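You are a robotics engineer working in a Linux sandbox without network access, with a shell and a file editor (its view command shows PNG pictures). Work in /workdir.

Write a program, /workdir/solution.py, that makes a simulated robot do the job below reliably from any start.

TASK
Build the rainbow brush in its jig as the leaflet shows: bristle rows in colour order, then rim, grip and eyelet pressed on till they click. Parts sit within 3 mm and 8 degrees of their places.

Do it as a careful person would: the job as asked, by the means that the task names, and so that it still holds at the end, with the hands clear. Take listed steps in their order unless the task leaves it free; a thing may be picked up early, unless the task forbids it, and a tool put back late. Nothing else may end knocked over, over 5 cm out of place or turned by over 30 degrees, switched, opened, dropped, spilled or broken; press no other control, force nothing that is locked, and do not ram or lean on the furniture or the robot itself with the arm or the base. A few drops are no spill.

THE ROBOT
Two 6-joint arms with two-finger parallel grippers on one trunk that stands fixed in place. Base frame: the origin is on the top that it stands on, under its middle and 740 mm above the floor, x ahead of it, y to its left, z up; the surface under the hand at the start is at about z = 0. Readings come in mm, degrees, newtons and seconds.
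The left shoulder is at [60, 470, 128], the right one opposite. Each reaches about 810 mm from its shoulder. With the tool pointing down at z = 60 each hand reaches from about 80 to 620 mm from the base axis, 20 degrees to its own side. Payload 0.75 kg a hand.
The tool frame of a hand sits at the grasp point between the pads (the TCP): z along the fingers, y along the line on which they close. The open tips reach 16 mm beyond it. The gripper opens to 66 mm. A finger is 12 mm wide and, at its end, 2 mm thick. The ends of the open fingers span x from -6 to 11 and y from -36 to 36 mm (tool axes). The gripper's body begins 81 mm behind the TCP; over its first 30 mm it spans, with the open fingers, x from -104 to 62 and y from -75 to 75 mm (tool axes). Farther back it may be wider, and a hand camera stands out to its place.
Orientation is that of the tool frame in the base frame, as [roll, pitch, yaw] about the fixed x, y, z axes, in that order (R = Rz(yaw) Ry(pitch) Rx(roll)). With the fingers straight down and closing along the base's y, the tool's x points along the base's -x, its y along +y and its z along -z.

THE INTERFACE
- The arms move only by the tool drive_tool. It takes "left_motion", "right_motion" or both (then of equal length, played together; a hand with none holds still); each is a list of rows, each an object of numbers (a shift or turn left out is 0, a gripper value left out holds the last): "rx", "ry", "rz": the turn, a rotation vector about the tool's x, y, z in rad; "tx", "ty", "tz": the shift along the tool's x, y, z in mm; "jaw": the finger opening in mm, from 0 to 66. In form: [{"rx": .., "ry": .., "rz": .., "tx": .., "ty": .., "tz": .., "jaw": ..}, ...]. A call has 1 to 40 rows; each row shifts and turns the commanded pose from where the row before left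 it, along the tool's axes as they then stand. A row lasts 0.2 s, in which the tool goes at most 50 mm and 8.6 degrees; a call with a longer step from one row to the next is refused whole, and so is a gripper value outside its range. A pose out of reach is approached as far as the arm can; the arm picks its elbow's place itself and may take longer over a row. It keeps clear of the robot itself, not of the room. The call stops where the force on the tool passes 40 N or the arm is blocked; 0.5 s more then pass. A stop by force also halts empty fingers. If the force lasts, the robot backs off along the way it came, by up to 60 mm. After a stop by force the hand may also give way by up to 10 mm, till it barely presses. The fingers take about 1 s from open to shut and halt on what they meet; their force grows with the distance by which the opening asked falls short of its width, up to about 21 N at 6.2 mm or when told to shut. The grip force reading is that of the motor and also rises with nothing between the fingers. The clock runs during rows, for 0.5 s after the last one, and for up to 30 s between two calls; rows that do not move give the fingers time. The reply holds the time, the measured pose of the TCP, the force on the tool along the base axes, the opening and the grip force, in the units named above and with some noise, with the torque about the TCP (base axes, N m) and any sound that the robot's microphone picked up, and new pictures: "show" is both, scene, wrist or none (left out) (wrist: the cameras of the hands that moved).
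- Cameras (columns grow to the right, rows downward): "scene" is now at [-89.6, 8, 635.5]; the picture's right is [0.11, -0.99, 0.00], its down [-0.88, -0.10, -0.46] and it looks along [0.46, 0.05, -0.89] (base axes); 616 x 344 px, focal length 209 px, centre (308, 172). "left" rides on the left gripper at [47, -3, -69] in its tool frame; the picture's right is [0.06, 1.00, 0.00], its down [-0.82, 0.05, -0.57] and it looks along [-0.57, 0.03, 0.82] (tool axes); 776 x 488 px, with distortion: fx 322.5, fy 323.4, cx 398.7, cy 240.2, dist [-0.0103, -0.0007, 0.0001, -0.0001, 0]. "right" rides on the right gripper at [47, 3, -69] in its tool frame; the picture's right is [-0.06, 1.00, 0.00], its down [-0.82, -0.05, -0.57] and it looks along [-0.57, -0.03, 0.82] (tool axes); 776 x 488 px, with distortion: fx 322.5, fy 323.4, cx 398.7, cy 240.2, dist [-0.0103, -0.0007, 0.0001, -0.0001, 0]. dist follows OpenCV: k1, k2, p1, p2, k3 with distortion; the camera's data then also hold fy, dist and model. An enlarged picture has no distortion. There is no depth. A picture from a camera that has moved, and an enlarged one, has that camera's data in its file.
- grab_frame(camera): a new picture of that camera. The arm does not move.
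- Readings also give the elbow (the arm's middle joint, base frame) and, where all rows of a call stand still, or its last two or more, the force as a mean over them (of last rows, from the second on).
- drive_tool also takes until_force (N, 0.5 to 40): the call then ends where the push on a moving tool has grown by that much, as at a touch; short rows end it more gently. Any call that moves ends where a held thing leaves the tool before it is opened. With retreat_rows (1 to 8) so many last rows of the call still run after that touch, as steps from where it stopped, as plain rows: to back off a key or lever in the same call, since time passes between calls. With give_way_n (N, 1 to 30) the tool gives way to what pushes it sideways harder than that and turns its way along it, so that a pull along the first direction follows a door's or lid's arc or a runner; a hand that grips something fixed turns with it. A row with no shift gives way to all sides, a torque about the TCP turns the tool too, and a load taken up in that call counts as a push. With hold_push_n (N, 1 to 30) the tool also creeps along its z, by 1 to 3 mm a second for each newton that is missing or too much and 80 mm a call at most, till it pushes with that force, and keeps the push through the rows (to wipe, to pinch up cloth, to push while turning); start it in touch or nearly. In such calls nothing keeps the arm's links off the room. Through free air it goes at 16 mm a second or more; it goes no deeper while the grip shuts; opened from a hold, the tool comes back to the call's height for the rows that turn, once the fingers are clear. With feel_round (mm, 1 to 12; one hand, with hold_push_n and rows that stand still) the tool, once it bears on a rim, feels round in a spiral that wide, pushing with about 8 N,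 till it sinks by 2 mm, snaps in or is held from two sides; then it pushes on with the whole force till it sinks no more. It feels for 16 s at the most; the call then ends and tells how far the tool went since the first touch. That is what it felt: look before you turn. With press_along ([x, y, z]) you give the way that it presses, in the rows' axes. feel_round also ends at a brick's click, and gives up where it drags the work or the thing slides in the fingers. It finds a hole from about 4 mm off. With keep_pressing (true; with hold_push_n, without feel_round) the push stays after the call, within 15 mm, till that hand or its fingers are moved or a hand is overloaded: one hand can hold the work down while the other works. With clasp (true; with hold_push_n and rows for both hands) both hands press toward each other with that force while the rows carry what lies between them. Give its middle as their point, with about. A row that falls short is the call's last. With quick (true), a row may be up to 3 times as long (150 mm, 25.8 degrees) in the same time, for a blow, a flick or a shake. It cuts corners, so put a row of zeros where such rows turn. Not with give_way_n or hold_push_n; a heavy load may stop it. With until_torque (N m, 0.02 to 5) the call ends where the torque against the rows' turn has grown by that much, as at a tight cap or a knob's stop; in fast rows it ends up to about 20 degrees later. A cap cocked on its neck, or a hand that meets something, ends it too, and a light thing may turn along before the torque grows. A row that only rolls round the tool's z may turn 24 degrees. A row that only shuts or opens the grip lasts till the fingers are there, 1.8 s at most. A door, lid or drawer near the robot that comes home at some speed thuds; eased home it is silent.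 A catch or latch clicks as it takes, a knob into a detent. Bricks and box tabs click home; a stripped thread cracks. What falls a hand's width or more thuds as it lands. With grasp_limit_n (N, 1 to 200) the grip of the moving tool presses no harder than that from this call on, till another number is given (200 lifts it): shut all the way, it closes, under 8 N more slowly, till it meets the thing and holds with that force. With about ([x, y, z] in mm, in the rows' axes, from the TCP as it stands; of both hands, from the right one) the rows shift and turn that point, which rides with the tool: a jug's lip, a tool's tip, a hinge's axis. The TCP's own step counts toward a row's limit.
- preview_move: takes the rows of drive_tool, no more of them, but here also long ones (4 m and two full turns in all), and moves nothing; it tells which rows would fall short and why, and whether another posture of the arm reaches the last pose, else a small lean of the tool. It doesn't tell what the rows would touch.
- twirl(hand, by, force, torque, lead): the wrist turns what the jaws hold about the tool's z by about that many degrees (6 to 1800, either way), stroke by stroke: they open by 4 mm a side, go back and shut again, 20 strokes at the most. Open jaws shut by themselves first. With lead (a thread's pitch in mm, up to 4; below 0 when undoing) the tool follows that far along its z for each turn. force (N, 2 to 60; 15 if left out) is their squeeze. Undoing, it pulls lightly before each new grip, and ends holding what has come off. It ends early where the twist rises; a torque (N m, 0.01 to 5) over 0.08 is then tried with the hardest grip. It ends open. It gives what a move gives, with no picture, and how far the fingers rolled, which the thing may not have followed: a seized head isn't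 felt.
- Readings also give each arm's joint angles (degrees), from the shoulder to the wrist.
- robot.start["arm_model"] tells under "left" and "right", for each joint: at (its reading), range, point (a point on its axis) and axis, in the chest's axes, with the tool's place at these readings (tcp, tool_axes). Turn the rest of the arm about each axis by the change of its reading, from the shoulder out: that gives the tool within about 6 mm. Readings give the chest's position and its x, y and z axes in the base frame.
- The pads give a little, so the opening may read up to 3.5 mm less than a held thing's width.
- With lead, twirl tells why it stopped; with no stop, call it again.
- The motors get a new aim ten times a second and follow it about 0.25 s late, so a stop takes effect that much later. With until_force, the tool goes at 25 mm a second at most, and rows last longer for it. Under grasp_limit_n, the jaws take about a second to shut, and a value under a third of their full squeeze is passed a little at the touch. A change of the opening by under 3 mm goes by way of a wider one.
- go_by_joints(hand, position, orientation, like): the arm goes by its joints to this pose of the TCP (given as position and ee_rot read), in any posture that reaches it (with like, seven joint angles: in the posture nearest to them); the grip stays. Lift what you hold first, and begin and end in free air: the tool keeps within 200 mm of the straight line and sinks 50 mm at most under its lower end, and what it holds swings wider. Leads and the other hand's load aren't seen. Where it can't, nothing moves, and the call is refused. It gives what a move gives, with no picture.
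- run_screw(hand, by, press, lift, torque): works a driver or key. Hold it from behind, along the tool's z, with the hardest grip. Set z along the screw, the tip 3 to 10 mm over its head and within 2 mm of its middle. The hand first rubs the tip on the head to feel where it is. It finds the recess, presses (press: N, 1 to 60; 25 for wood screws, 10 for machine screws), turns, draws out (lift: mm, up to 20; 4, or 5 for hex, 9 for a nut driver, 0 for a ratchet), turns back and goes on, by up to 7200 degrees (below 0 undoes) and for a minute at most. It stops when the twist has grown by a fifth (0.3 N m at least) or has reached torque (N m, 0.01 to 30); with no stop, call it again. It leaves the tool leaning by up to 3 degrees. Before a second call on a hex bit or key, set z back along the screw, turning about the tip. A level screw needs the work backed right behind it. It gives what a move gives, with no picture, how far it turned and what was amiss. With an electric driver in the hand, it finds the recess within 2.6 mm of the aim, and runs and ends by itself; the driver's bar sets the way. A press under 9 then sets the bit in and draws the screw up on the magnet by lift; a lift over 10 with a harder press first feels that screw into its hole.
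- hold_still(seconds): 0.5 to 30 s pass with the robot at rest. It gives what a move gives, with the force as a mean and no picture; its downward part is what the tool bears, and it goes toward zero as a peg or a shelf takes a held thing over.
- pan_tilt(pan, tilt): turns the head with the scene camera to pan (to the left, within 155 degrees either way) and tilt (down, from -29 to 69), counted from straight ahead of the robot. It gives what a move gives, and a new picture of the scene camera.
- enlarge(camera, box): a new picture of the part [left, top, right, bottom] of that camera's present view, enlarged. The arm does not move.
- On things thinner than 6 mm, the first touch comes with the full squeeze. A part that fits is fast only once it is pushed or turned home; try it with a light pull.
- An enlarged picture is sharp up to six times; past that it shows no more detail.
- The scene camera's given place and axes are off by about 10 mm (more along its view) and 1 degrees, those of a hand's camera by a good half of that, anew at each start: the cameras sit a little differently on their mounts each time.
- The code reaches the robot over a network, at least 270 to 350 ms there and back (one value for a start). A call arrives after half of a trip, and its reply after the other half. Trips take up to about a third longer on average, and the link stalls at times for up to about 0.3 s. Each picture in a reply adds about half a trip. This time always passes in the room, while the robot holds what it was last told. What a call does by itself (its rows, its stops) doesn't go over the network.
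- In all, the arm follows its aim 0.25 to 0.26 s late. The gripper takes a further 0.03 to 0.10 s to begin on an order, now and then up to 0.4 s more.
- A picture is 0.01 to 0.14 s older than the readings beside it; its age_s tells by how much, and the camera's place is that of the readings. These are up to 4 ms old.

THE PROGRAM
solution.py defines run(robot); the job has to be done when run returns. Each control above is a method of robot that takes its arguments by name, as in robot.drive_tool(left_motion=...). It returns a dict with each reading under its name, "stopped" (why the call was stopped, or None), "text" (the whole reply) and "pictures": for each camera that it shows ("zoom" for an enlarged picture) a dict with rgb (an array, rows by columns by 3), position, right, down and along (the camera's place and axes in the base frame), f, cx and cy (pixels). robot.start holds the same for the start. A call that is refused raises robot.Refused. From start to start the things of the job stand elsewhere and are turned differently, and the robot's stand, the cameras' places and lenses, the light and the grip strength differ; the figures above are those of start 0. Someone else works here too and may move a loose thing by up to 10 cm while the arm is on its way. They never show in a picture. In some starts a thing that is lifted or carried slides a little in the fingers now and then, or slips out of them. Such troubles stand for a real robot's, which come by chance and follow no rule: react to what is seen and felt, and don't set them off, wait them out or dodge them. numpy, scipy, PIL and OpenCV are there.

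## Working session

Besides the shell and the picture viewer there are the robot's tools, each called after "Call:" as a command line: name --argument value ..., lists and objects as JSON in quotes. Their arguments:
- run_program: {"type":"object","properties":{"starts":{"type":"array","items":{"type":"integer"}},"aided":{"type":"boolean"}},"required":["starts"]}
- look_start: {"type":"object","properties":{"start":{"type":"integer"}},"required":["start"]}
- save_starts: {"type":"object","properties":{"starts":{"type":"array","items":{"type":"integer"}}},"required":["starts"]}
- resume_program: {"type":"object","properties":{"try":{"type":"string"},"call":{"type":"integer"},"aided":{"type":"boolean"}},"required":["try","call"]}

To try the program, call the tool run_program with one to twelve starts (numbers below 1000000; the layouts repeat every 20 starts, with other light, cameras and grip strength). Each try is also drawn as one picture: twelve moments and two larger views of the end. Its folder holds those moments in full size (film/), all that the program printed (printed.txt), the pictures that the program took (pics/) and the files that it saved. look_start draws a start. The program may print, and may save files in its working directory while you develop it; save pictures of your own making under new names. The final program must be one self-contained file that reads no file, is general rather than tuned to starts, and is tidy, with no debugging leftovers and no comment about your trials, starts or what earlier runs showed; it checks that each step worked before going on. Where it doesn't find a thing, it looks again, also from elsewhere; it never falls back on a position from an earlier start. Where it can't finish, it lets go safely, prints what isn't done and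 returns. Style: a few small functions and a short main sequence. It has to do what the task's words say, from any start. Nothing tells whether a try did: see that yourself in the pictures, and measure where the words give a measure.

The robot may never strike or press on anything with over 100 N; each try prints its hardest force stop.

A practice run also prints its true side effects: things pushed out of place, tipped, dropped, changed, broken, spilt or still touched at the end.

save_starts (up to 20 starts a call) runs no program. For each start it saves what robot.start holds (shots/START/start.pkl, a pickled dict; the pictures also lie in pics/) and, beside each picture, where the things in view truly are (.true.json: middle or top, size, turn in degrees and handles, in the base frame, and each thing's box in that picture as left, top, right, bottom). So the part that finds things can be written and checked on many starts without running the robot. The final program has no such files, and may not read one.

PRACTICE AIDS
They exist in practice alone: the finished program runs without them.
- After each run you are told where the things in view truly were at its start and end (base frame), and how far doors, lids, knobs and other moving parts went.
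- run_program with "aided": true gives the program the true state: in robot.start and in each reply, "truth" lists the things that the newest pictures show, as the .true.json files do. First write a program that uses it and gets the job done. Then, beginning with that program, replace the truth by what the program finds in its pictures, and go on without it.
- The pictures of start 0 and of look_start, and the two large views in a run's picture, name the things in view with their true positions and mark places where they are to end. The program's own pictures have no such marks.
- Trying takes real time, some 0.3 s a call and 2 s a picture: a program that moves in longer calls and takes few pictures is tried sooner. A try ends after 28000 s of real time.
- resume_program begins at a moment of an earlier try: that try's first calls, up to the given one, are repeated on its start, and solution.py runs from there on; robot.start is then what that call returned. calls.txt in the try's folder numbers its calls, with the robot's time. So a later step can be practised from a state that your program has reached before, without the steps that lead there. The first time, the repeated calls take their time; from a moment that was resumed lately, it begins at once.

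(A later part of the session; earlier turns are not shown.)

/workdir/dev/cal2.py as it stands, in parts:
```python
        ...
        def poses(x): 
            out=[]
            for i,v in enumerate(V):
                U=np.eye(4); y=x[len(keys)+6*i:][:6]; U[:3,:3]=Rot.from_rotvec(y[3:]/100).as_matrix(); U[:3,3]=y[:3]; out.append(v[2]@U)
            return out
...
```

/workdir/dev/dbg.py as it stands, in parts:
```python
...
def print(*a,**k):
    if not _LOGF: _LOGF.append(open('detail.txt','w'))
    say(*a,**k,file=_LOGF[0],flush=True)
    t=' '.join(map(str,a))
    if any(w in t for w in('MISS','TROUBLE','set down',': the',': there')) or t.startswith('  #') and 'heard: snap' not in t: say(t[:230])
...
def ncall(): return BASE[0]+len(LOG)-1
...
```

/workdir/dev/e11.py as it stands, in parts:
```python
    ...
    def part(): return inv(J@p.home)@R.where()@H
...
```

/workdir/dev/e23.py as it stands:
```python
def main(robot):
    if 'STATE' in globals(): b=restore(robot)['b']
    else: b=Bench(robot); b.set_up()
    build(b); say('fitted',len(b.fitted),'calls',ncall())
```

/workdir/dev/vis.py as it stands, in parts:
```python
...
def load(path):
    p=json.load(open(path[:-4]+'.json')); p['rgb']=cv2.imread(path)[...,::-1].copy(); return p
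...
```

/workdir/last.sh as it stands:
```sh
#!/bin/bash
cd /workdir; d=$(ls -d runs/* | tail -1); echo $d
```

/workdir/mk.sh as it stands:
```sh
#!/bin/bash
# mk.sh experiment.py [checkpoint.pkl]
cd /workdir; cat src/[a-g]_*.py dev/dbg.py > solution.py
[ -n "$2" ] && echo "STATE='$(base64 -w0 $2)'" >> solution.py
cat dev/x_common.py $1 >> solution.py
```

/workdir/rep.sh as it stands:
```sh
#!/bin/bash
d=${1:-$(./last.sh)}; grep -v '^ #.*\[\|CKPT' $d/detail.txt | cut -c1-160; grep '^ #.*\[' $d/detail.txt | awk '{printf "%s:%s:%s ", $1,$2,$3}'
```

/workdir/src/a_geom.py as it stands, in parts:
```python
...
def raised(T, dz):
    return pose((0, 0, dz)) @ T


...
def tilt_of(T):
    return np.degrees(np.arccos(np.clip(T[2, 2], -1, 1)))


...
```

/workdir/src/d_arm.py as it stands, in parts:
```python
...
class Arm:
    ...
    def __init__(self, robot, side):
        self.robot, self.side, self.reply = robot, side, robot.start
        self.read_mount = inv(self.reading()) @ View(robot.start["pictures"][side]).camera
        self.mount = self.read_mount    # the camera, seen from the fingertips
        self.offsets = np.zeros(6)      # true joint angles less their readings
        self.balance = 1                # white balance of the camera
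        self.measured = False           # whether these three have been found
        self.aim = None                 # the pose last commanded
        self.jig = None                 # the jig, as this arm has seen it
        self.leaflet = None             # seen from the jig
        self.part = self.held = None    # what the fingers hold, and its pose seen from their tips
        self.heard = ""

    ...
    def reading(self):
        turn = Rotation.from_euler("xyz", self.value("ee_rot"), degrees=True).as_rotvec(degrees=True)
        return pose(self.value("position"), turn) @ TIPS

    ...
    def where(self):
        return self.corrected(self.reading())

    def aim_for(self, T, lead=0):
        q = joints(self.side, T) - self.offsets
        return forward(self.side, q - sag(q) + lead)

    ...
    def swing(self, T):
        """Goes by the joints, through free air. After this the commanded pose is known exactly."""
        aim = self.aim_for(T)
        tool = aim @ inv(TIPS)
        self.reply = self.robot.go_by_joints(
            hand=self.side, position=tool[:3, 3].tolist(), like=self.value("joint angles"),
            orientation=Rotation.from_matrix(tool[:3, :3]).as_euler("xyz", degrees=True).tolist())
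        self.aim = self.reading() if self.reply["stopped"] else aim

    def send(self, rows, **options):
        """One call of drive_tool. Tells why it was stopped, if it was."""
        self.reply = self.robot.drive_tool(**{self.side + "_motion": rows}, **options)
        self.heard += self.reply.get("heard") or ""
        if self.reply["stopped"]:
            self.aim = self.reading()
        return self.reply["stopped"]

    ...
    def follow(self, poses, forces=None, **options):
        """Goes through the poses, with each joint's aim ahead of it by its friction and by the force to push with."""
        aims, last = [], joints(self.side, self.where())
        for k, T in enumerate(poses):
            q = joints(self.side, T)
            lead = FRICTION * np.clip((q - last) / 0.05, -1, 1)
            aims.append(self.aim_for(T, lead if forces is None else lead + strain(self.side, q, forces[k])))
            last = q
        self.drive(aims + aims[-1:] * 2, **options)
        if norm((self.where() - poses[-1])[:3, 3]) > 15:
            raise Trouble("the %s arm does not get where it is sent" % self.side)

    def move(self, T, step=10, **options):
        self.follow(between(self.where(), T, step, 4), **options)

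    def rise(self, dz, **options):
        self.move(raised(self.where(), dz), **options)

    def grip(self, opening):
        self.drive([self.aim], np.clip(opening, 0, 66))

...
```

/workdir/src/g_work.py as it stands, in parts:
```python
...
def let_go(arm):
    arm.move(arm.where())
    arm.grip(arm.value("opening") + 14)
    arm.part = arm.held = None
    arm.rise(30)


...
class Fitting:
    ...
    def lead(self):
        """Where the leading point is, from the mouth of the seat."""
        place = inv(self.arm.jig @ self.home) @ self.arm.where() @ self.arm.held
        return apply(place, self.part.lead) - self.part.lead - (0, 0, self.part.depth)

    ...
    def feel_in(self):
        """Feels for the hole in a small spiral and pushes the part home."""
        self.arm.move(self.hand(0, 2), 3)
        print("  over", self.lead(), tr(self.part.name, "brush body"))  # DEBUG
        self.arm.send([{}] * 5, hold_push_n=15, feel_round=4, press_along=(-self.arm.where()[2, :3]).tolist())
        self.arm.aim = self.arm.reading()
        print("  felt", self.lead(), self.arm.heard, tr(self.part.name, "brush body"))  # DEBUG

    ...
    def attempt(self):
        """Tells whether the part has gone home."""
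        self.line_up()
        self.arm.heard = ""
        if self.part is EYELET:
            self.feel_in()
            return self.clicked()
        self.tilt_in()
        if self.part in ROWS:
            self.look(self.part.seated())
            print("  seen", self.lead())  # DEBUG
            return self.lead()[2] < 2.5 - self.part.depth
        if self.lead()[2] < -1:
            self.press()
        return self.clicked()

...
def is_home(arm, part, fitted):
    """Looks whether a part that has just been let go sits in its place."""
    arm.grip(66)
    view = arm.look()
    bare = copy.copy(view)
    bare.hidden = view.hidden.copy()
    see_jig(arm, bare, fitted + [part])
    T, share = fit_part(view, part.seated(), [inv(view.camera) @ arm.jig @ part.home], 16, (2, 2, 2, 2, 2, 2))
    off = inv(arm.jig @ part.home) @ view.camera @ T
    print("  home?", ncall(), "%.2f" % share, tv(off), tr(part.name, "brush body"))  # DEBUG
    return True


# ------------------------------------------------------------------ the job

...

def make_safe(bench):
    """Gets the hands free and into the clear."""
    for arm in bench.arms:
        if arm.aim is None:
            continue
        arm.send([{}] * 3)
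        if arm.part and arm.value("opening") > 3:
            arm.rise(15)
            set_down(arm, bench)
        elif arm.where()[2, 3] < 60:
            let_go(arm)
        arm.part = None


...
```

Call:
run_program --starts '[101,104]' --aided true

```text
start 101: the program ran to its end; ended at 781 s after 512 calls; force stops 0; side effects: none; picture: runs/036_start101/film.png
truly, at the start (base frame, mm): red bristle row middle [142.0, -16.0, 14.0], turned -159.0 degrees; orange bristle row middle [278.0, -386.0, 14.0], turned 141.0 degrees; yellow bristle row middle [433.0, 186.0, 14.0], turned -65.0 degrees; green bristle row middle [545.0, -475.0, 14.0], turned 103.0 degrees; teal bristle row middle [494.0, 190.0, 14.0], turned 161.0 degrees; blue bristle row middle [418.0, -352.0, 14.0], turned -70.0 degrees; purple bristle row middle [515.0, -24.0, 14.0], turned 62.0 degrees; brush rim middle [224.0, -104.0, 5.0], turned 94.0 degrees; handle grip middle [190.0, 115.0, 6.0], turned -13.0 degrees; hanging eyelet middle [456.0, -161.0, 7.0], turned -96.0 degrees; brush body middle [370.0, -86.0, 16.0], turned -90.0 degrees; leaflet middle [663.0, 29.0, 133.0], turned -91.0 degrees; eyelet stand middle [335.0, -400.0, 5.0], turned -90.0 degrees
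truly, at the end (base frame, mm): yellow bristle row middle [369.0, -125.0, 29.0], turned -90.0 degrees; teal bristle row middle [369.0, -154.0, 29.0], turned -90.0 degrees; purple bristle row middle [369.0, -182.0, 29.0], turned 90.0 degrees; brush rim middle [369.0, -140.0, 25.0], turned 90.0 degrees; handle grip middle [370.0, -33.0, 21.0], turned -90.0 degrees; hanging eyelet middle [370.0, 15.0, 20.0], turned -21.0 degrees; eyelet stand middle [335.0, -400.0, 5.0], turned -90.0 degrees
  MISS red bristle row 63
  set down 154 [290. -20.   0.   0.   0.   0.] [([291.0, -14.0, 14.0], 180.0, 0)]
  MISS yellow bristle row 184
  MISS yellow bristle row 195
  set down 265 [290. -20.   0.   0.   0.   0.] [([290.0, -16.0, 14.0], 180.0, 0)]
  set down 364 [290. -20.   0.   0.   0.   0.] [([291.0, -7.0, 14.0], -1.0, 0)]
fitted 10 calls 512

start 104: the program ran to its end; ended at 2771 s after 1789 calls; force stops 0; side effects: none; picture: runs/036_start104/film.png
truly, at the start (base frame, mm): red bristle row middle [288.0, 299.0, 14.0], turned -21.0 degrees; orange bristle row middle [296.0, -283.0, 14.0], turned 52.0 degrees; yellow bristle row middle [151.0, -57.0, 14.0], turned -23.0 degrees; green bristle row middle [290.0, -62.0, 14.0], turned -123.0 degrees; teal bristle row middle [499.0, 235.0, 14.0], turned 169.0 degrees; blue bristle row middle [204.0, -324.0, 14.0], turned -50.0 degrees; purple bristle row middle [325.0, 239.0, 14.0], turned 114.0 degrees; brush rim middle [172.0, -165.0, 5.0], turned 133.0 degrees; handle grip middle [441.0, 106.0, 6.0], turned -98.0 degrees; hanging eyelet middle [523.0, -80.0, 7.0], turned 100.0 degrees; brush body middle [370.0, -86.0, 16.0], turned -90.0 degrees; leaflet middle [661.0, -33.0, 133.0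], turned -89.0 degrees; eyelet stand middle [335.0, -400.0, 5.0], turned -90.0 degrees
truly, at the end (base frame, mm): red bristle row middle [369.0, -98.0, 29.0], turned 90.0 degrees; yellow bristle row middle [369.0, -126.0, 29.0], turned -90.0 degrees; green bristle row middle [370.0, -140.0, 29.0], turned -90.0 degrees; teal bristle row middle [369.0, -153.0, 29.0], turned -90.0 degrees; blue bristle row middle [369.0, -167.0, 29.0], turned -91.0 degrees; purple bristle row middle [369.0, -181.0, 29.0], turned -90.0 degrees; brush rim middle [369.0, -140.0, 25.0], turned 90.0 degrees; handle grip middle [370.0, -33.0, 21.0], turned -90.0 degrees; hanging eyelet middle [370.0, 15.0, 20.0], turned 43.0 degrees; eyelet stand middle [335.0, -400.0, 5.0], turned -90.0 degrees
  set down 53 [270.  40.   0.   0.   0. 180.] [([293.0, 34.0, 14.0], 0.0, 0)]
  MISS yellow bristle row 180
  set down 252 [270.  40.   0.   0.   0. 180.] [([294.0, 34.0, 14.0], -180.0, 0)]
  set down 346 [270.  40.   0.   0.   0. 180.] [([294.0, 33.0, 14.0], -180.0, 0)]
  set down 485 [ 450. -100.    0.    0.    0.  -60.] [([475.0, -103.0, 7.0], 41.0, 0)]
hanging eyelet: the right arm does not get where it is sent
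  TROUBLE 521 [([370.0, 15.0, 20.0], 43.0, 0)]
hanging eyelet: the hanging eyelet is not found where an arm can take it
  TROUBLE 783 [([370.0, 15.0, 20.0], 43.0, 0)]
hanging eyelet: the hanging eyelet is not found where an arm can take it
  TROUBLE 1041 [([370.0, 15.0, 20.0], 43.0, 0)]
hanging eyelet: the hanging eyelet is not found where an arm can take it
  TROUBLE 1254 [([370.0, 15.0, 20.0], 43.0, 0)]
hanging eyelet: the hanging eyelet is not found where an arm can take it
  TROUBLE 1509 [([370.0, 15.0, 20.0], 43.0, 0)]
hanging eyelet: the hanging eyelet is not found where an arm can take it
  TROUBLE 1784 [([370.0, 15.0, 20.0], 43.0, 0)]
fitted 9 calls 1789
```

```bash
cd /workdir && ./rep.sh runs/036_start101 | cut -c1-220
```

```text
survey 13 {'red b': ([147.0, -25.0], 1), 'orang': ([285.0, -396.0], 1), 'yello': ([433.0, 177.0], 5), 'green': ([552.0, -484.0], 1), 'teal ': ([493.0, 181.0], 1
== red bristle row 13
 fingers 0.99 [ 4.6 -0.1 -5.  -0.3  0.1  0. ]
cal right 5 res 3.6 [ 0.07 -0.58  0.56 -0.85 -1.47  3.84]
  shut 51 width 18.0 17.0 [ 0.2  0.9 -0.2 -0.2 -0.  -0.1]
  hover 57 [ 1.51 -0.43  5.42] held [  1.6   0.6 -14.6   1.2  -7.3  -0.3]
  hover 59 [0.26 0.26 4.  ] held [  1.6   0.6 -14.5   1.3  -7.2  -0.2]
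  dip [-0.46 -1.26 -1.73] [1.0, 1.6, 2.4]
  push [ 0.34  1.51 -1.8 ] [-3.0, 5.6, 7.7]
  level [ 0.02  0.44 -8.39] [-3.0, -3.9, 0.3]  [([370.0, -98.0, 30.0], -90.0, 1), ([370.0, -86.0, 16.0], -90.0, 0)]
  seen [ 1.27  0.39 -6.41]
  MISS red bristle row 63
  hover 68 [ 0.81 -0.15  4.82] held [  1.2   0.3 -14.8   0.5  -6.8  -0.7]
  dip [-0.21 -1.74 -2.03] [0.8, -0.5, 1.2]
  push [-0.25  1.11 -1.64] [-3.5, 6.0, 7.9]
  level [-0.07  0.22 -9.05] [-3.2, -4.0, 0.2]  [([371.0, -99.0, 29.0], -90.0, 1), ([371.0, -87.0, 16.0], -90.0, 0)]
  seen [ 0.63  0.5  -7.13]
  home? 77 0.84 [ 0.4 -0.2  0.2 -0.4 -0.1  0.1] [([370.0, -99.0, 29.0], -90.0, 0), ([370.0, -87.0, 16.0], -90.0, 0)]
== orange bristle row 77
  shut 95 width 25.9 24.8 [-1.3  1.6 -1.9 -0.6 -0.2  0.2]
  hover 101 [ 1.04 -0.01  5.  ] held [  0.9   0.  -13.4  -0.7  -7.7  -0.3]
  dip [-0.7  -2.3  -2.03] [0.5, 0.6, 2.9]
  push [-1.1   1.27 -1.92] [-4.3, 5.3, 3.8]
  level [-0.58  0.16 -9.23] [-4.2, -5.0, 0.2]  [([370.0, -113.0, 29.0], -89.0, 0), ([370.0, -87.0, 16.0], -90.0, 0)]
  seen [ 0.27  0.37 -7.76]
  home? 110 0.87 [ 0.6 -0.3  0.6 -0.2 -0.3  0.2] [([370.0, -113.0, 29.0], -89.0, 0), ([370.0, -87.0, 16.0], -90.0, 0)]
== yellow bristle row 110
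 fingers 1.00 [ 6.7 -2.8 -3.6  0.3  0.1  0.1]
cal left 5 res 3.5 [-0.02 -0.51  0.53 -3.76 -1.56  2.68]
  shut 146 width 28.5 27.8 [-0.5  0.4  0.9 -0.   0.2 -0. ]
  set down 154 [290. -20.   0.   0.   0.   0.] [([291.0, -14.0, 14.0], 180.0, 0)]
  shut 174 width 28.5 27.8 [-0.1 -0.   0.8 -0.   0.1  0.3]
  hover 180 [ 0.98 -0.99  4.52] held [  1.6   0.5 -15.7   0.9  -8.6  -0.5]
  dip [-0.61 -2.25 -1.57] [0.1, 0.4, 3.0]
  push [ 0.2   1.05 -0.85] [-5.7, 3.7, 7.9]
  level [-0.39  0.74 -8.96] [-4.3, -4.0, 0.6]  [([371.0, -127.0, 29.0], -89.0, 0), ([371.0, -87.0, 16.0], -90.0, 0)]
  seen [ 0.66  0.66 -6.44]
  MISS yellow bristle row 184
  hover 189 [2.   0.49 6.31] held [  2.4   0.5 -13.5   1.2  -6.7  -0.8]
  hover 191 [-0.1   0.05  3.42] held [  2.    0.2 -14.7   0.2  -7.9   0.1]
  dip [-0.39 -1.35 -0.92] [4.1, 3.9, -1.5]
  push [ 0.2   1.23 -0.8 ] [-4.9, 2.4, 8.2]
  level [-0.38  0.6  -7.79] [-2.7, -4.6, 0.1]  [([371.0, -126.0, 29.0], -90.0, 1), ([371.0, -87.0, 16.0], -90.0, 0)]
  seen [ 1.38  0.46 -6.14]
  MISS yellow bristle row 195
  hover 200 [-0.01 -0.76  3.57] held [  1.6   0.5 -15.7   0.8  -8.4  -0.6]
  dip [-0.03 -1.47 -1.43] [4.9, 5.2, -1.0]
  push [ 0.27  0.94 -0.76] [-5.2, 3.7, 8.0]
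  level [-0.48  0.53 -9.07] [-5.1, -3.4, 1.5]  [([371.0, -126.0, 29.0], -89.0, 0), ([371.0, -87.0, 16.0], -90.0, 0)]
  seen [ 0.78  0.44 -6.87]
  home? 209 0.88 [ 1.3  0.   2.2  0.5 -0.1  0.4] [([371.0, -127.0, 29.0], -89.0, 0), ([371.0, -87.0, 16.0], -90.0, 0)]
== green bristle row 209
  shut 225 width 28.7 27.8 [-0.8  0.1  1.   0.   0.   0.3]
  hover 231 [0.77 0.11 6.17] held [  0.7   0.2 -15.7  -0.2  -8.   -0.3]
  dip [-0.72 -1.02 -1.5 ] [1.1, 0.3, 1.7]
  push [-0.76  0.81 -1.07] [-4.0, 4.6, 8.4]
  level [-0.52  0.14 -9.05] [-3.5, -3.7, 0.4]  [([371.0, -141.0, 29.0], -90.0, 1), ([371.0, -87.0, 16.0], -90.0, 0)]
  seen [ 0.92  0.44 -6.5 ]
  home? 240 0.83 [0.8 0.  1.6 0.2 0.8 1.3] [([371.0, -141.0, 29.0], -90.0, 0), ([370.0, -87.0, 16.0], -89.0, 0)]
== teal bristle row 240
  shut 257 width 28.5 27.8 [ 0.1  0.2  1.5 -0.1  0.1 -0.1]
  set down 265 [290. -20.   0.   0.   0.   0.] [([290.0, -16.0, 14.0], 180.0, 0)]
  shut 287 width 28.5 27.8 [-0.4  1.  -0.3  0.   0.   0.1]
  hover 293 [2.53 0.03 6.27] held [  1.6   0.5 -14.1   0.9  -7.1  -0.9]
  hover 295 [0.32 0.41 3.07] held [  1.9   0.6 -13.9   1.2  -7.3  -1. ]
  dip [-1.38 -0.64  0.37] [-0.5, 1.2, 6.6]
  push [ 0.52  1.85 -0.54] [-4.4, 3.8, 10.4]
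  level [ 0.34  1.1  -7.44] [-4.6, -4.7, 3.4]  [([372.0, -154.0, 29.0], -89.0, 2), ([370.0, -87.0, 16.0], -89.0, 0)]
  seen [ 0.96  0.62 -7.52]
  home? 304 0.85 [ 0.9  0.2  1.3 -0.  -0.6  0.4] [([371.0, -155.0, 29.0], -89.0, 0), ([370.0, -87.0, 16.0], -89.0, 0)]
== blue bristle row 304
  shut 322 width 25.9 24.8 [ 0.3  0.6 -0.9  0.1  0.1  0. ]
  hover 328 [ 1.13 -0.39  3.78] held [  2.6   0.  -12.3  -0.6  -8.8  -0.3]
  dip [-0.4  -1.8  -2.27] [-0.4, 0.1, 3.5]
  push [-0.45  1.05 -2.06] [-2.4, 5.2, 8.8]
  level [-0.21  0.6  -8.93] [-4.1, -4.0, 1.3]  [([372.0, -169.0, 29.0], 91.0, 1), ([370.0, -87.0, 16.0], -89.0, 0)]
  seen [ 0.64  0.72 -7.24]
  home? 337 0.94 [ 0.2  0.6 -0.4  1.  -0.7  0.2] [([372.0, -169.0, 29.0], 91.0, 0), ([370.0, -87.0, 16.0], -89.0, 0)]
== purple bristle row 337
  shut 355 width 18.0 17.0 [-1.3 -1.   2.2  0.1 -0.2 -0.3]
  set down 364 [290. -20.   0.   0.   0.   0.] [([291.0, -7.0, 14.0], -1.0, 0)]
  shut 380 width 18.0 16.6 [ 0.2 -0.5  1.6 -0.2  0.  -0.1]
  hover 386 [ 2.17 -0.75  5.02] held [  0.8   0.5 -13.1   1.1  -8.4  -0.1]
  hover 388 [1.53 0.48 3.53] held [  0.8   0.6 -13.2   0.9  -8.6  -0.6]
  hover 390 [ 0.   -0.39  4.69] held [  0.7   0.5 -13.3   0.9  -8.6  -0.6]
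  dip [-0.44 -2.37 -1.79] [-1.3, 0.5, 4.4]
  push [ 0.01  1.09 -2.15] [-2.0, 5.9, 6.3]
  level [-0.23  0.94 -8.08] [-4.0, -3.4, 1.9]  [([372.0, -182.0, 29.0], 91.0, 2), ([370.0, -87.0, 16.0], -89.0, 0)]
  seen [-0.11  1.2  -7.8 ]
  home? 399 0.93 [ 0.7  0.6  0.6  1.6 -1.3  0.3] [([372.0, -182.0, 29.0], 91.0, 0), ([370.0, -87.0, 16.0], -89.0, 0)]
== brush rim 399
  shut 417 width 58.0 57.4 [-0.8 -0.4 -0.9 -0.  -0.1  0.1]
  hover 423 [0.45 1.11 5.81] held [-0.9  0.3 -3.2  0.4 -8.2 -0.1]
  dip [ 1.76  0.89 -2.04] [2.8, 3.3, -0.3]
  push [-2.18 -1.48 -2.73] [4.6, -4.1, 3.6]
  #426 None ['heard: snap']
  level [-1.77 -0.56 -3.33] [3.6, 3.7, 3.5] snap [([369.0, -140.0, 25.0], 90.0, 0), ([369.0, -86.0, 16.0], -90.0, 0)]
  home? 431 0.73 [-0.  -0.3  1.1  0.1 -0.2 -0.1] [([369.0, -140.0, 25.0], 90.0, 0), ([369.0, -86.0, 16.0], -90.0, 0)]
== handle grip 431
  shut 449 width 15.0 13.7 [-1.3 -0.3 -1.2  0.  -0.1  0.1]
  hover 455 [ 1.26 -1.26  7.71] held [ 1.   0.2 -4.9 -0.6 -8.6 -0.7]
  hover 457 [ 0.73 -0.59  5.7 ] held [ 0.9  0.2 -4.6 -1.  -8.1 -0.7]
  dip [-1.96 -1.85  1.19] [-4.7, 7.6, -0.3]
  push [ 1.01  0.62 -3.43] [5.2, -5.8, 6.6]
  level [-0.35 -0.36 -1.35] [-6.4, 10.1, -0.2]  [([370.0, -34.0, 23.0], -90.0, 0), ([369.0, -87.0, 16.0], -90.0, 0)]
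  press 5 [ 0.02 -0.04 -2.32] [-4.8, 7.5, 4.0]  [([370.0, -34.0, 22.0], -90.0, 0)]
  #462 None ['heard: snap']
  press 10 [ 0.17  0.02 -2.39] [-1.5, -0.3, 13.2] snap [([370.0, -34.0, 21.0], -90.0, 0)]
  home? 467 0.95 [-0.9  0.1  3.1 -0.   1.7 -0.3] [([369.0, -33.0, 21.0], -90.0, 0), ([369.0, -86.0, 16.0], -90.0, 0)]
== hanging eyelet 467
  shut 496 width 18.0 16.6 [-1.1 -0.3  0.6 -0.1  0.1 -0. ]
  hover 502 [ 0.8  -1.04  5.4 ] held [ -1.5   0.2 -12.   -1.6 -10.5   6. ]
  over [ 0.25 -1.2   3.05] [([367.0, 13.0, 30.0], -21.0, 3), ([369.0, -86.0, 16.0], -90.0, 0)]
  #504 stopped in row 5 (right hand): it sank and bears again, or is held from two sides; the commanded pose is now the measured one ['the right tool went since
  felt [-2.27  1.22 -7.35] snap [([370.0, 15.0, 20.0], -21.0, 0), ([370.0, -86.0, 16.0], -90.0, 0)]
  home? 509 0.89 [0.4 0.3 0.2 1.  0.3 6. ] [([370.0, 15.0, 20.0], -21.0, 0), ([370.0, -86.0, 16.0], -90.0, 0)]
#12:jig:0.78 #12:jig:0.18 #17:jig:0.89 #21:jig:0.89 #25:jig:0.89 #29:jig:0.91 #33:jig:0.85 #38:red:0.88 #46:red:0.99 #48:red:0.99 #55:red:0.95 #55:jig:0.56 #55:jig:0.85 #57:red:0.96 #57:jig:0.82 #59:red:0.96 #59:jig:0.80
```

View /workdir/runs/036_start101/film.png

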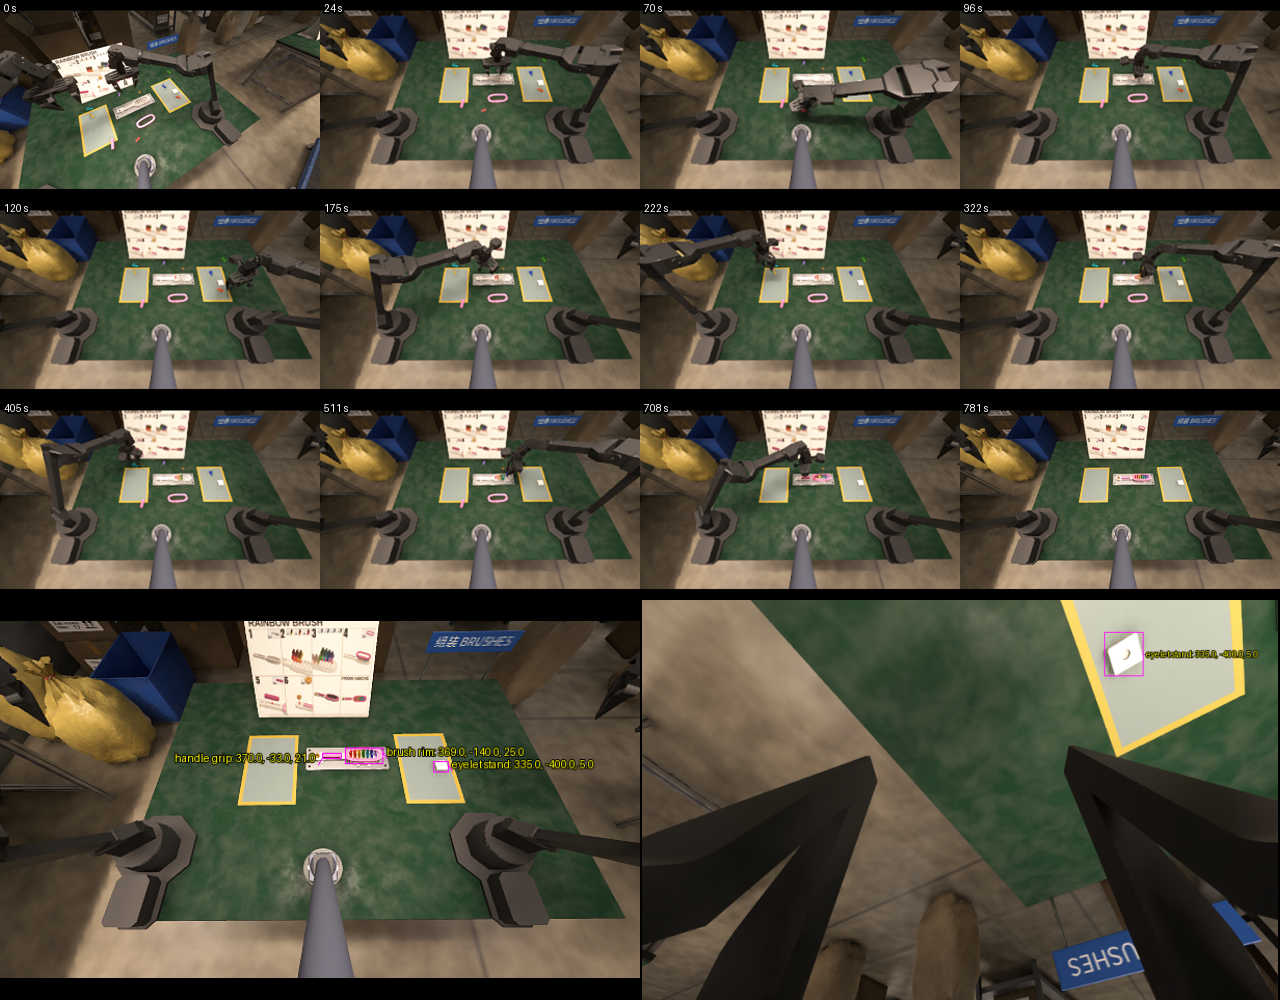

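```bash
cd /workdir && ./rep.sh runs/036_start104 | cut -c1-200 | sed -n 1,125p | grep -v "hover\|dip\|push" | head -80; ls -la --time-style=full-iso runs/036_start101 runs/036_start104 | grep -v "o[0-9][0-9][0-9]" | head -50
```

```text
survey 13 {'red b': ([268.0, 304.0], 1), 'orang': ([271.0, -277.0], 1), 'yello': ([128.0, -50.0], 4), 'green': ([267.0, -55.0], 1), 'teal ': ([477.0, 239.0], 1)
== red bristle row 13
 fingers 1.00 [ 4.3  2.  -3.9  0.2  0.4  0.3]
cal left 5 res 6.9 [ 0.02 -0.16  0.35 -1.82  0.5   3.65]
  shut 45 width 18.0 16.8 [-1.3  0.1 -1.3  0.1 -0.6  0.2]
  set down 53 [270.  40.   0.   0.   0. 180.] [([293.0, 34.0, 14.0], 0.0, 0)]
 fingers 1.00 [-3.3 -1.5  0.5 -0.2 -0.5  0.1]
cal right 8 res 6.8 [ 0.06 -0.13 -0.09  1.08  1.63  1.05]
  shut 104 width 18.0 16.8 [-0.5 -0.4  1.5  0.1  0.  -0.1]
  level [ 0.64  0.74 -9.26] [-3.4, -5.0, -0.6]  [([371.0, -98.0, 29.0], 91.0, 1), ([371.0, -86.0, 16.0], -90.0, 0)]
  seen [ 2.16  0.17 -7.41]
  home? 119 0.85 [ 0.3  0.5  0.1  0.9 -0.5 -0. ] [([371.0, -98.0, 29.0], 91.0, 0), ([371.0, -86.0, 16.0], -90.0, 0)]
== orange bristle row 119
  shut 135 width 25.9 24.8 [-1.2 -0.3 -1.7  0.  -0.7  0.1]
  level [ 0.9   0.29 -8.85] [-4.7, -6.2, 1.4]  [([371.0, -111.0, 29.0], 90.0, 1), ([371.0, -86.0, 16.0], -90.0, 0)]
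  seen [ 3.07  0.2  -7.67]
  home? 150 0.85 [ 0.4  0.5  0.7  0.9 -0.2  1.9] [([371.0, -111.0, 29.0], 90.0, 0), ([371.0, -86.0, 16.0], -90.0, 0)]
== yellow bristle row 150
  shut 166 width 28.5 27.8 [-0.7 -0.9 -0.7  0.1 -0.2 -0.5]
  level [-2.43  1.97  0.22] [-4.6, -5.8, 11.3]  [([373.0, -121.0, 38.0], -90.0, 0), ([371.0, -86.0, 16.0], -90.0, 0)]
  seen [-1.84  6.66  0.89]
  MISS yellow bristle row 180
  level [ 1.51  0.28 -8.7 ] [-5.3, -6.2, 1.3]  [([371.0, -125.0, 29.0], -90.0, 1), ([371.0, -86.0, 16.0], -90.0, 0)]
  seen [ 2.77  0.11 -6.98]
  home? 196 0.90 [ 1.2  0.1  2.1  0.5 -0.1  1.2] [([371.0, -125.0, 29.0], -90.0, 0), ([371.0, -86.0, 16.0], -90.0, 0)]
== green bristle row 196
  shut 212 width 28.7 27.8 [-1.2  0.7  0.4  0.   0.   0.1]
  level [ 1.15 -0.06 -9.17] [-4.9, -5.4, 1.2]  [([372.0, -139.0, 29.0], -90.0, 1), ([371.0, -86.0, 16.0], -90.0, 0)]
  seen [ 2.29  0.38 -7.97]
  home? 227 0.86 [ 0.8  0.2  1.1  0.6 -0.8  0.9] [([371.0, -139.0, 29.0], -90.0, 0), ([371.0, -86.0, 16.0], -90.0, 0)]
== teal bristle row 227
  shut 244 width 28.5 27.8 [-0.6  0.1  0.8 -0.   0.3  0.1]
  set down 252 [270.  40.   0.   0.   0. 180.] [([294.0, 34.0, 14.0], -180.0, 0)]
  shut 273 width 28.5 27.8 [ 0.1 -0.3  1.7  0.2  0.  -0.1]
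  level [ 0.93  0.45 -8.75] [-6.1, -6.3, 2.5]  [([372.0, -153.0, 29.0], -90.0, 1), ([371.0, -86.0, 16.0], -90.0, 0)]
  seen [ 2.52  0.39 -7.59]
  home? 292 0.89 [ 1.2  0.1  1.8  0.6 -0.9  0.9] [([371.0, -153.0, 29.0], -90.0, 0), ([371.0, -86.0, 16.0], -90.0, 0)]
== blue bristle row 292
  shut 308 width 25.9 24.9 [ 0.1 -1.9 -1.7  0.7  0.   0. ]
  level [ 0.9   0.39 -8.45] [-5.6, -5.7, 3.1]  [([372.0, -167.0, 29.0], -90.0, 2), ([371.0, -86.0, 16.0], -90.0, 0)]
  seen [ 0.82  0.3  -8.49]
  home? 323 0.85 [ 0.3  0.4  0.4  1.1 -0.4  1.8] [([372.0, -167.0, 29.0], -90.0, 0), ([371.0, -86.0, 16.0], -90.0, 0)]
== purple bristle row 323
  shut 338 width 18.0 16.8 [-1.8 -0.3 -1.2 -0.1 -0.2  0.1]
  set down 346 [270.  40.   0.   0.   0. 180.] [([294.0, 33.0, 14.0], -180.0, 0)]
  shut 367 width 18.0 16.9 [ 0.3 -0.5  1.6  0.2  0.  -0.1]
  level [ 1.02  0.65 -8.74] [-6.1, -5.0, 3.1]  [([372.0, -181.0, 29.0], -89.0, 2), ([370.0, -86.0, 16.0], -89.0, 0)]
  seen [ 2.09  0.87 -7.88]
  home? 384 0.95 [ 0.7  0.6  0.6  1.3 -1.2  0.2] [([372.0, -182.0, 29.0], -89.0, 0), ([370.0, -86.0, 16.0], -89.0, 0)]
== brush rim 384
  shut 404 width 58.0 57.3 [-0.9 -0.5 -1.4  0.  -0.2 -0. ]
  #413 None ['heard: snap']
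  level [-0.52 -0.32 -3.51] [1.8, 0.9, 4.3] snap [([370.0, -140.0, 25.0], 90.0, 0), ([370.0, -86.0, 16.0], -90.0, 0)]
  home? 418 0.72 [ 0.1 -0.   1.   0.4  0.1 -0. ] [([370.0, -140.0, 25.0], 90.0, 0), ([370.0, -86.0, 16.0], -90.0, 0)]
== handle grip 418
  shut 438 width 15.0 13.8 [-0.7 -0.3  1.6  0.3 -0.  -0. ]
  level [ 0.3  -0.77 -1.78] [-6.0, 9.7, 0.0]  [([369.0, -33.0, 23.0], -90.0, 1), ([369.0, -86.0, 16.0], -90.0, 0)]
  #448 None ['heard: snap']
  press 5 [ 0.43 -0.79 -2.79] [-3.6, 6.6, 3.6] snap [([369.0, -33.0, 22.0], -90.0, 1)]
  home? 453 0.94 [-1.6 -0.2  3.5  0.4  1.6 -0.1] [([370.0, -33.0, 21.0], -90.0, 0), ([370.0, -86.0, 16.0], -90.0, 0)]
== hanging eyelet 453
  shut 477 width 18.0 16.6 [-0.4  0.1  2.6 -0.  -0.2  0.2]
  set down 485 [ 450. -100.    0.    0.    0.  -60.] [([475.0, -103.0, 7.0], 41.0, 0)]
  shut 510 width 18.0 16.6 [-0.5  0.5  1.  -0.2  0.2 -0.1]
  over [ 0.29 -1.13  1.02] [([368.0, 14.0, 30.0], 43.0, 2), ([370.0, -86.0, 16.0], -90.0, 0)]
  #518 stopped in row 5 (right hand): it sank and bears again, or is held from two sides; the commanded pose is now the measured one ['the right tool went since
  felt [-1.51  0.96 -8.78] snap [([370.0, 16.0, 20.0], 43.0, 1), ([370.0, -86.0, 16.0], -90.0, 0)]
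hanging eyelet: the right arm does not get where it is sent
  TROUBLE 521 [([370.0, 15.0, 20.0], 43.0, 0)]
survey 536 {'hangi': ([301.0, -387.0], 10)}
hanging eyelet: the hanging eyelet is not found where an arm can take it
  TROUBLE 783 [([370.0, 15.0, 20.0], 43.0, 0)]
survey 807 {'hangi': ([301.0, -387.0], 8)}
hanging eyelet: the hanging eyelet is not found where an arm can take it
  TROUBLE 1041 [([370.0, 15.0, 20.0], 43.0, 0)]
survey 1065 {'hangi': ([301.0, -387.0], 9)}
hanging eyelet: the hanging eyelet is not found where an arm can take it
  TROUBLE 1254 [([370.0, 15.0, 20.0], 43.0, 0)]
survey 1278 {'hangi': ([301.0, -387.0], 10)}
hanging eyelet: the hanging eyelet is not found where an arm can take it
runs/036_start101:
total 15876
drwxr-xr-x  4 agent agent    4096 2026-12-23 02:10:35.824474086 +0000 .
drwxr-xr-x 54 agent agent    4096 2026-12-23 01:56:17.444437881 +0000 ..
-rw-r--r--  1 agent agent   11611 1970-01-01 00:00:00.000000000 +0000 calls.txt
-rw-r--r--  1 agent agent  116707 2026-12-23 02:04:54.062613871 +0000 ck_blue.pkl
-rw-r--r--  1 agent agent  116208 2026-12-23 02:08:59.416133171 +0000 ck_eyelet.pkl
-rw-r--r--  1 agent agent  116809 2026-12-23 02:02:26.128319940 +0000 ck_green.pkl
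-rw-r--r--  1 agent agent  116460 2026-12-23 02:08:02.783577424 +0000 ck_grip.pkl
-rw-r--r--  1 agent agent  116453 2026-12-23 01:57:58.234360287 +0000 ck_orange.pkl
-rw-r--r--  1 agent agent  116659 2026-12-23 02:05:36.746394240 +0000 ck_purple.pkl
-rw-r--r--  1 agent agent  115549 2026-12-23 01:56:31.964439212 +0000 ck_red.pkl
-rw-r--r--  1 agent agent  116610 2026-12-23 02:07:13.422210708 +0000 ck_rim.pkl
-rw-r--r--  1 agent agent  116759 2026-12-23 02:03:16.538782266 +0000 ck_teal.pkl
-rw-r--r--  1 agent agent  116407 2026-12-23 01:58:53.865145378 +0000 ck_yellow.pkl
-rw-r--r--  1 agent agent   16740 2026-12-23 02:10:01.728156560 +0000 detail.txt
drwxr-xr-x  2 agent agent    4096 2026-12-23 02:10:35.784474085 +0000 film
-rw-r--r--  1 agent agent 1418386 1970-01-01 00:00:00.000000000 +0000 film.png
-rw-r--r--  1 agent agent 1849580 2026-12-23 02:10:07.304472884 +0000 log.pkl
drwxr-xr-x  2 agent agent   12288 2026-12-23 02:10:01.557294728 +0000 pics
-rw-r--r--  1 agent agent     350 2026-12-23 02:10:07.292869660 +0000 printed.txt
-rw-r--r--  1 agent agent   61935 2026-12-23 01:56:17.451548122 +0000 solution.py

runs/036_start104:
total 20028
drwxr-xr-x  4 agent agent   12288 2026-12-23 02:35:28.144537030 +0000 .
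drwxr-xr-x 54 agent agent    4096 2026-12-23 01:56:17.444437881 +0000 ..
-rw-r--r--  1 agent agent   43882 1970-01-01 00:00:00.000000000 +0000 calls.txt
-rw-r--r--  1 agent agent  116598 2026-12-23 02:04:16.180431965 +0000 ck_blue.pkl
-rw-r--r--  1 agent agent  116209 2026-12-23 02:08:12.675046929 +0000 ck_eyelet.pkl
-rw-r--r--  1 agent agent  116687 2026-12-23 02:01:49.993748774 +0000 ck_green.pkl
-rw-r--r--  1 agent agent  116347 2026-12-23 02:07:17.573246247 +0000 ck_grip.pkl
-rw-r--r--  1 agent agent  116950 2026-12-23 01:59:35.172286903 +0000 ck_orange.pkl
-rw-r--r--  1 agent agent  116551 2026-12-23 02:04:57.726446051 +0000 ck_purple.pkl
-rw-r--r--  1 agent agent  115386 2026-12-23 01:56:31.096635182 +0000 ck_red.pkl
-rw-r--r--  1 agent agent  116497 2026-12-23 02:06:21.576238505 +0000 ck_rim.pkl
-rw-r--r--  1 agent agent  116638 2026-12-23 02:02:33.195834475 +0000 ck_teal.pkl
-rw-r--r--  1 agent agent  116903 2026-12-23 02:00:24.366364479 +0000 ck_yellow.pkl
-rw-r--r--  1 agent agent   27931 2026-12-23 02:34:25.471049390 +0000 detail.txt
drwxr-xr-x  2 agent agent    4096 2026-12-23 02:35:27.928537021 +0000 film
-rw-r--r--  1 agent agent 1387327 1970-01-01 00:00:00.000000000 +0000 film.png
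-rw-r--r--  1 agent agent 6332562 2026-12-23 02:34:29.796534569 +0000 log.pkl
drwxr-xr-x  2 agent agent   20480 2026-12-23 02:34:25.362610182 +0000 pics
-rw-r--r--  1 agent agent    1090 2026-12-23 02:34:29.740534567 +0000 printed.txt
-rw-r--r--  1 agent agent   61935 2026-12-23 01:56:17.315734775 +0000 solution.py
```

```bash
cd /workdir && python3 - <<'EOF'
import pickle,numpy as np
for d,rng in (('runs/036_start104',range(516,526)),('runs/036_start101',range(502,510))):
    L=pickle.load(open(d+'/log.pkl','rb'))
    for k in rng:
        n,a,r=L[k]
        rows=a.get('right_motion') or a.get('left_motion') or []
        print(k,n,len(rows),{x:y for x,y in a.items() if 'motion' not in x}, 'sum',np.round([sum(q.get(c,0) for q in rows) for c in('tx','ty','tz')],1),[q['jaw'] for q in rows if 'jaw' in q])
        if 'right_position' in r: print('    ',r['right_position'],r['right_ee_rot'],r['right_force'],r['right_opening'],r['stopped'],[l for l in r['text'].split('\n') if not l.startswith(('left_','right_','time_s','chest','head','right joints','left joints','stopped'))])
EOF
```

```text
516 enlarge 0 {'camera': 'right', 'box': [104, 0, 676, 360]} sum [0 0 0] []
517 drive_tool 4 {} sum [-1.9  5.4  2.7] []
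     [364.8, 17.2, 49.9] [-177.5, 9.8, -100.6] [5.9, 9.1, -0.5] 16.6 None []
518 drive_tool 5 {'hold_push_n': 15, 'feel_round': 4, 'press_along': [0.15481474250163133, 0.013862154645172068, 0.9878462614054613]} sum [0 0 0] []
     [366.4, 18.4, 40.1] [-176.9, 11.0, -100.5] [0.4, -0.2, 2.3] 16.6 stopped in row 5 (right hand): it sank and bears again, or is held from two sides; the commanded pose is now the measured one ['the right tool went since the first touch: [0.1, -0.5, -0.9]', 'heard: snap']
519 drive_tool 3 {} sum [ -7.8  -2.7 -16.8] []
     [366.7, 18.4, 42.3] [-176.8, 11.0, -100.5] [0.5, 0.5, -3.6] 16.6 None []
520 drive_tool 1 {} sum [0. 0. 0.] [30.6]
     [367.4, 19.1, 45.1] [-176.5, 11.4, -100.4] [1.5, 1.3, -1.7] 30.6 None []
521 drive_tool 5 {} sum [-12.5  -4.8 -43.6] []
     [369.7, 21.7, 90.1] [-175.8, 12.9, -100.5] [-0.1, 0.3, -2.3] 30.6 None []
522 drive_tool 3 {} sum [0 0 0] []
     [369.9, 22.1, 90.8] [-175.8, 12.9, -100.5] [0.4, 0.0, -2.7] 30.6 None []
523 drive_tool 3 {} sum [0 0 0] []
     [369.9, 22.1, 91.6] [-175.7, 13.0, -100.5] [0.0, -0.1, -2.8] 30.6 None []
524 preview_move 1 {} sum [ 542.1   -6.4 -361.8] []
525 preview_move 39 {} sum [ 487.1 -540.7 -271.8] []
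502 enlarge 0 {'camera': 'right', 'box': [104, 0, 676, 360]} sum [0 0 0] []
503 drive_tool 4 {} sum [ 6.9 -2.5 17.2] []
     [368.0, 7.2, 46.9] [-178.3, 9.3, -93.0] [0.4, 0.4, 1.6] 16.6 None []
504 drive_tool 5 {'hold_push_n': 15, 'feel_round': 4, 'press_along': [0.17917119635249032, 0.04332242948708332, 0.9828635965895542]} sum [0 0 0] []
     [370.5, 9.1, 36.3] [-177.9, 10.4, -93.4] [-0.6, -0.7, 1.6] 16.6 stopped in row 5 (right hand): it sank and bears again, or is held from two sides; the commanded pose is now the measured one ['the right tool went since the first touch: [0.9, 1.1, -1.0]', 'heard: snap']
505 drive_tool 3 {} sum [ -7.3  -3.1 -16.7] []
     [370.5, 9.0, 37.5] [-177.9, 10.4, -93.4] [0.3, -0.3, -3.7] 16.6 None []
506 drive_tool 1 {} sum [0. 0. 0.] [30.6]
     [370.9, 9.4, 40.5] [-177.8, 10.7, -93.4] [0.6, 0.6, -3.0] 30.3 None []
507 drive_tool 5 {} sum [-11.1  -3.8 -43. ] []
     [371.9, 12.1, 84.8] [-177.0, 12.0, -92.9] [0.1, -1.1, -3.7] 30.3 None []
508 drive_tool 1 {} sum [0. 0. 0.] [66.0]
     [373.2, 12.2, 86.7] [-176.7, 12.0, -93.0] [0.0, -0.4, -2.0] 65.9 None []
509 enlarge 0 {'camera': 'right', 'box': [104, 0, 676, 360]} sum [0 0 0] []
```

```bash
cd /workdir && python3 - <<'EOF'
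p='src/d_arm.py'; s=open(p).read()
s=s.replace("""        self.aim = None                 # the pose last commanded
""","""        self.aim = None                 # the pose last commanded
        self.stopped = False            # whether a stop has left that pose unsure
""")
s=s.replace("""        self.aim = self.reading() if self.reply["stopped"] else aim
""","""        self.stopped = bool(self.reply["stopped"])
        self.aim = self.aim_for(self.where()) if self.stopped else aim
""")
s=s.replace("""        if self.reply["stopped"]:
            self.aim = self.reading()
        return""","""        if self.reply["stopped"] or options:
            self.aim, self.stopped = self.aim_for(self.where()), True
        return""")
s=s.replace("""        if norm((self.where() - poses[-1])[:3, 3]) > 15:""","""        if norm((self.where() - poses[-1])[:3, 3]) > 15 and not self.stopped:""")
s=s.replace("""        self.move(raised(self.where(), dz), **options)
""","""        self.move(raised(self.where(), dz), **options)
        if self.stopped:
            self.swing(self.where())
""")
open(p,'w').write(s)
p='src/g_work.py'; s=open(p).read()
s=s.replace("""        self.arm.aim = self.arm.reading()
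""","")
s=s.replace("return self.lead()[2] < 2.5 - self.part.depth","return self.lead()[2] < -self.part.depth / 2")
s=s.replace("""        elif arm.where()[2, 3] < 60:
            let_go(arm)
""","""        elif arm.where()[2, 3] < 60 or arm.stopped:
            let_go(arm)
""")
s=s.replace("""    return True


# ------------------------------------------------------------------ the job""","""    return share > 0.5 and norm(off[:2, 3]) < 3 and abs(off[2, 3]) < 5 and tilt_of(off) < 7


# ------------------------------------------------------------------ the job""")
s=s.replace("""            make_safe(bench)
    return False""","""            if ncall() > 800: return False  # DEBUG
            make_safe(bench)
    return False""")
open(p,'w').write(s)
EOF
./mk.sh dev/e23.py; python3 -c "import solution"
```

```text
(no output)
```

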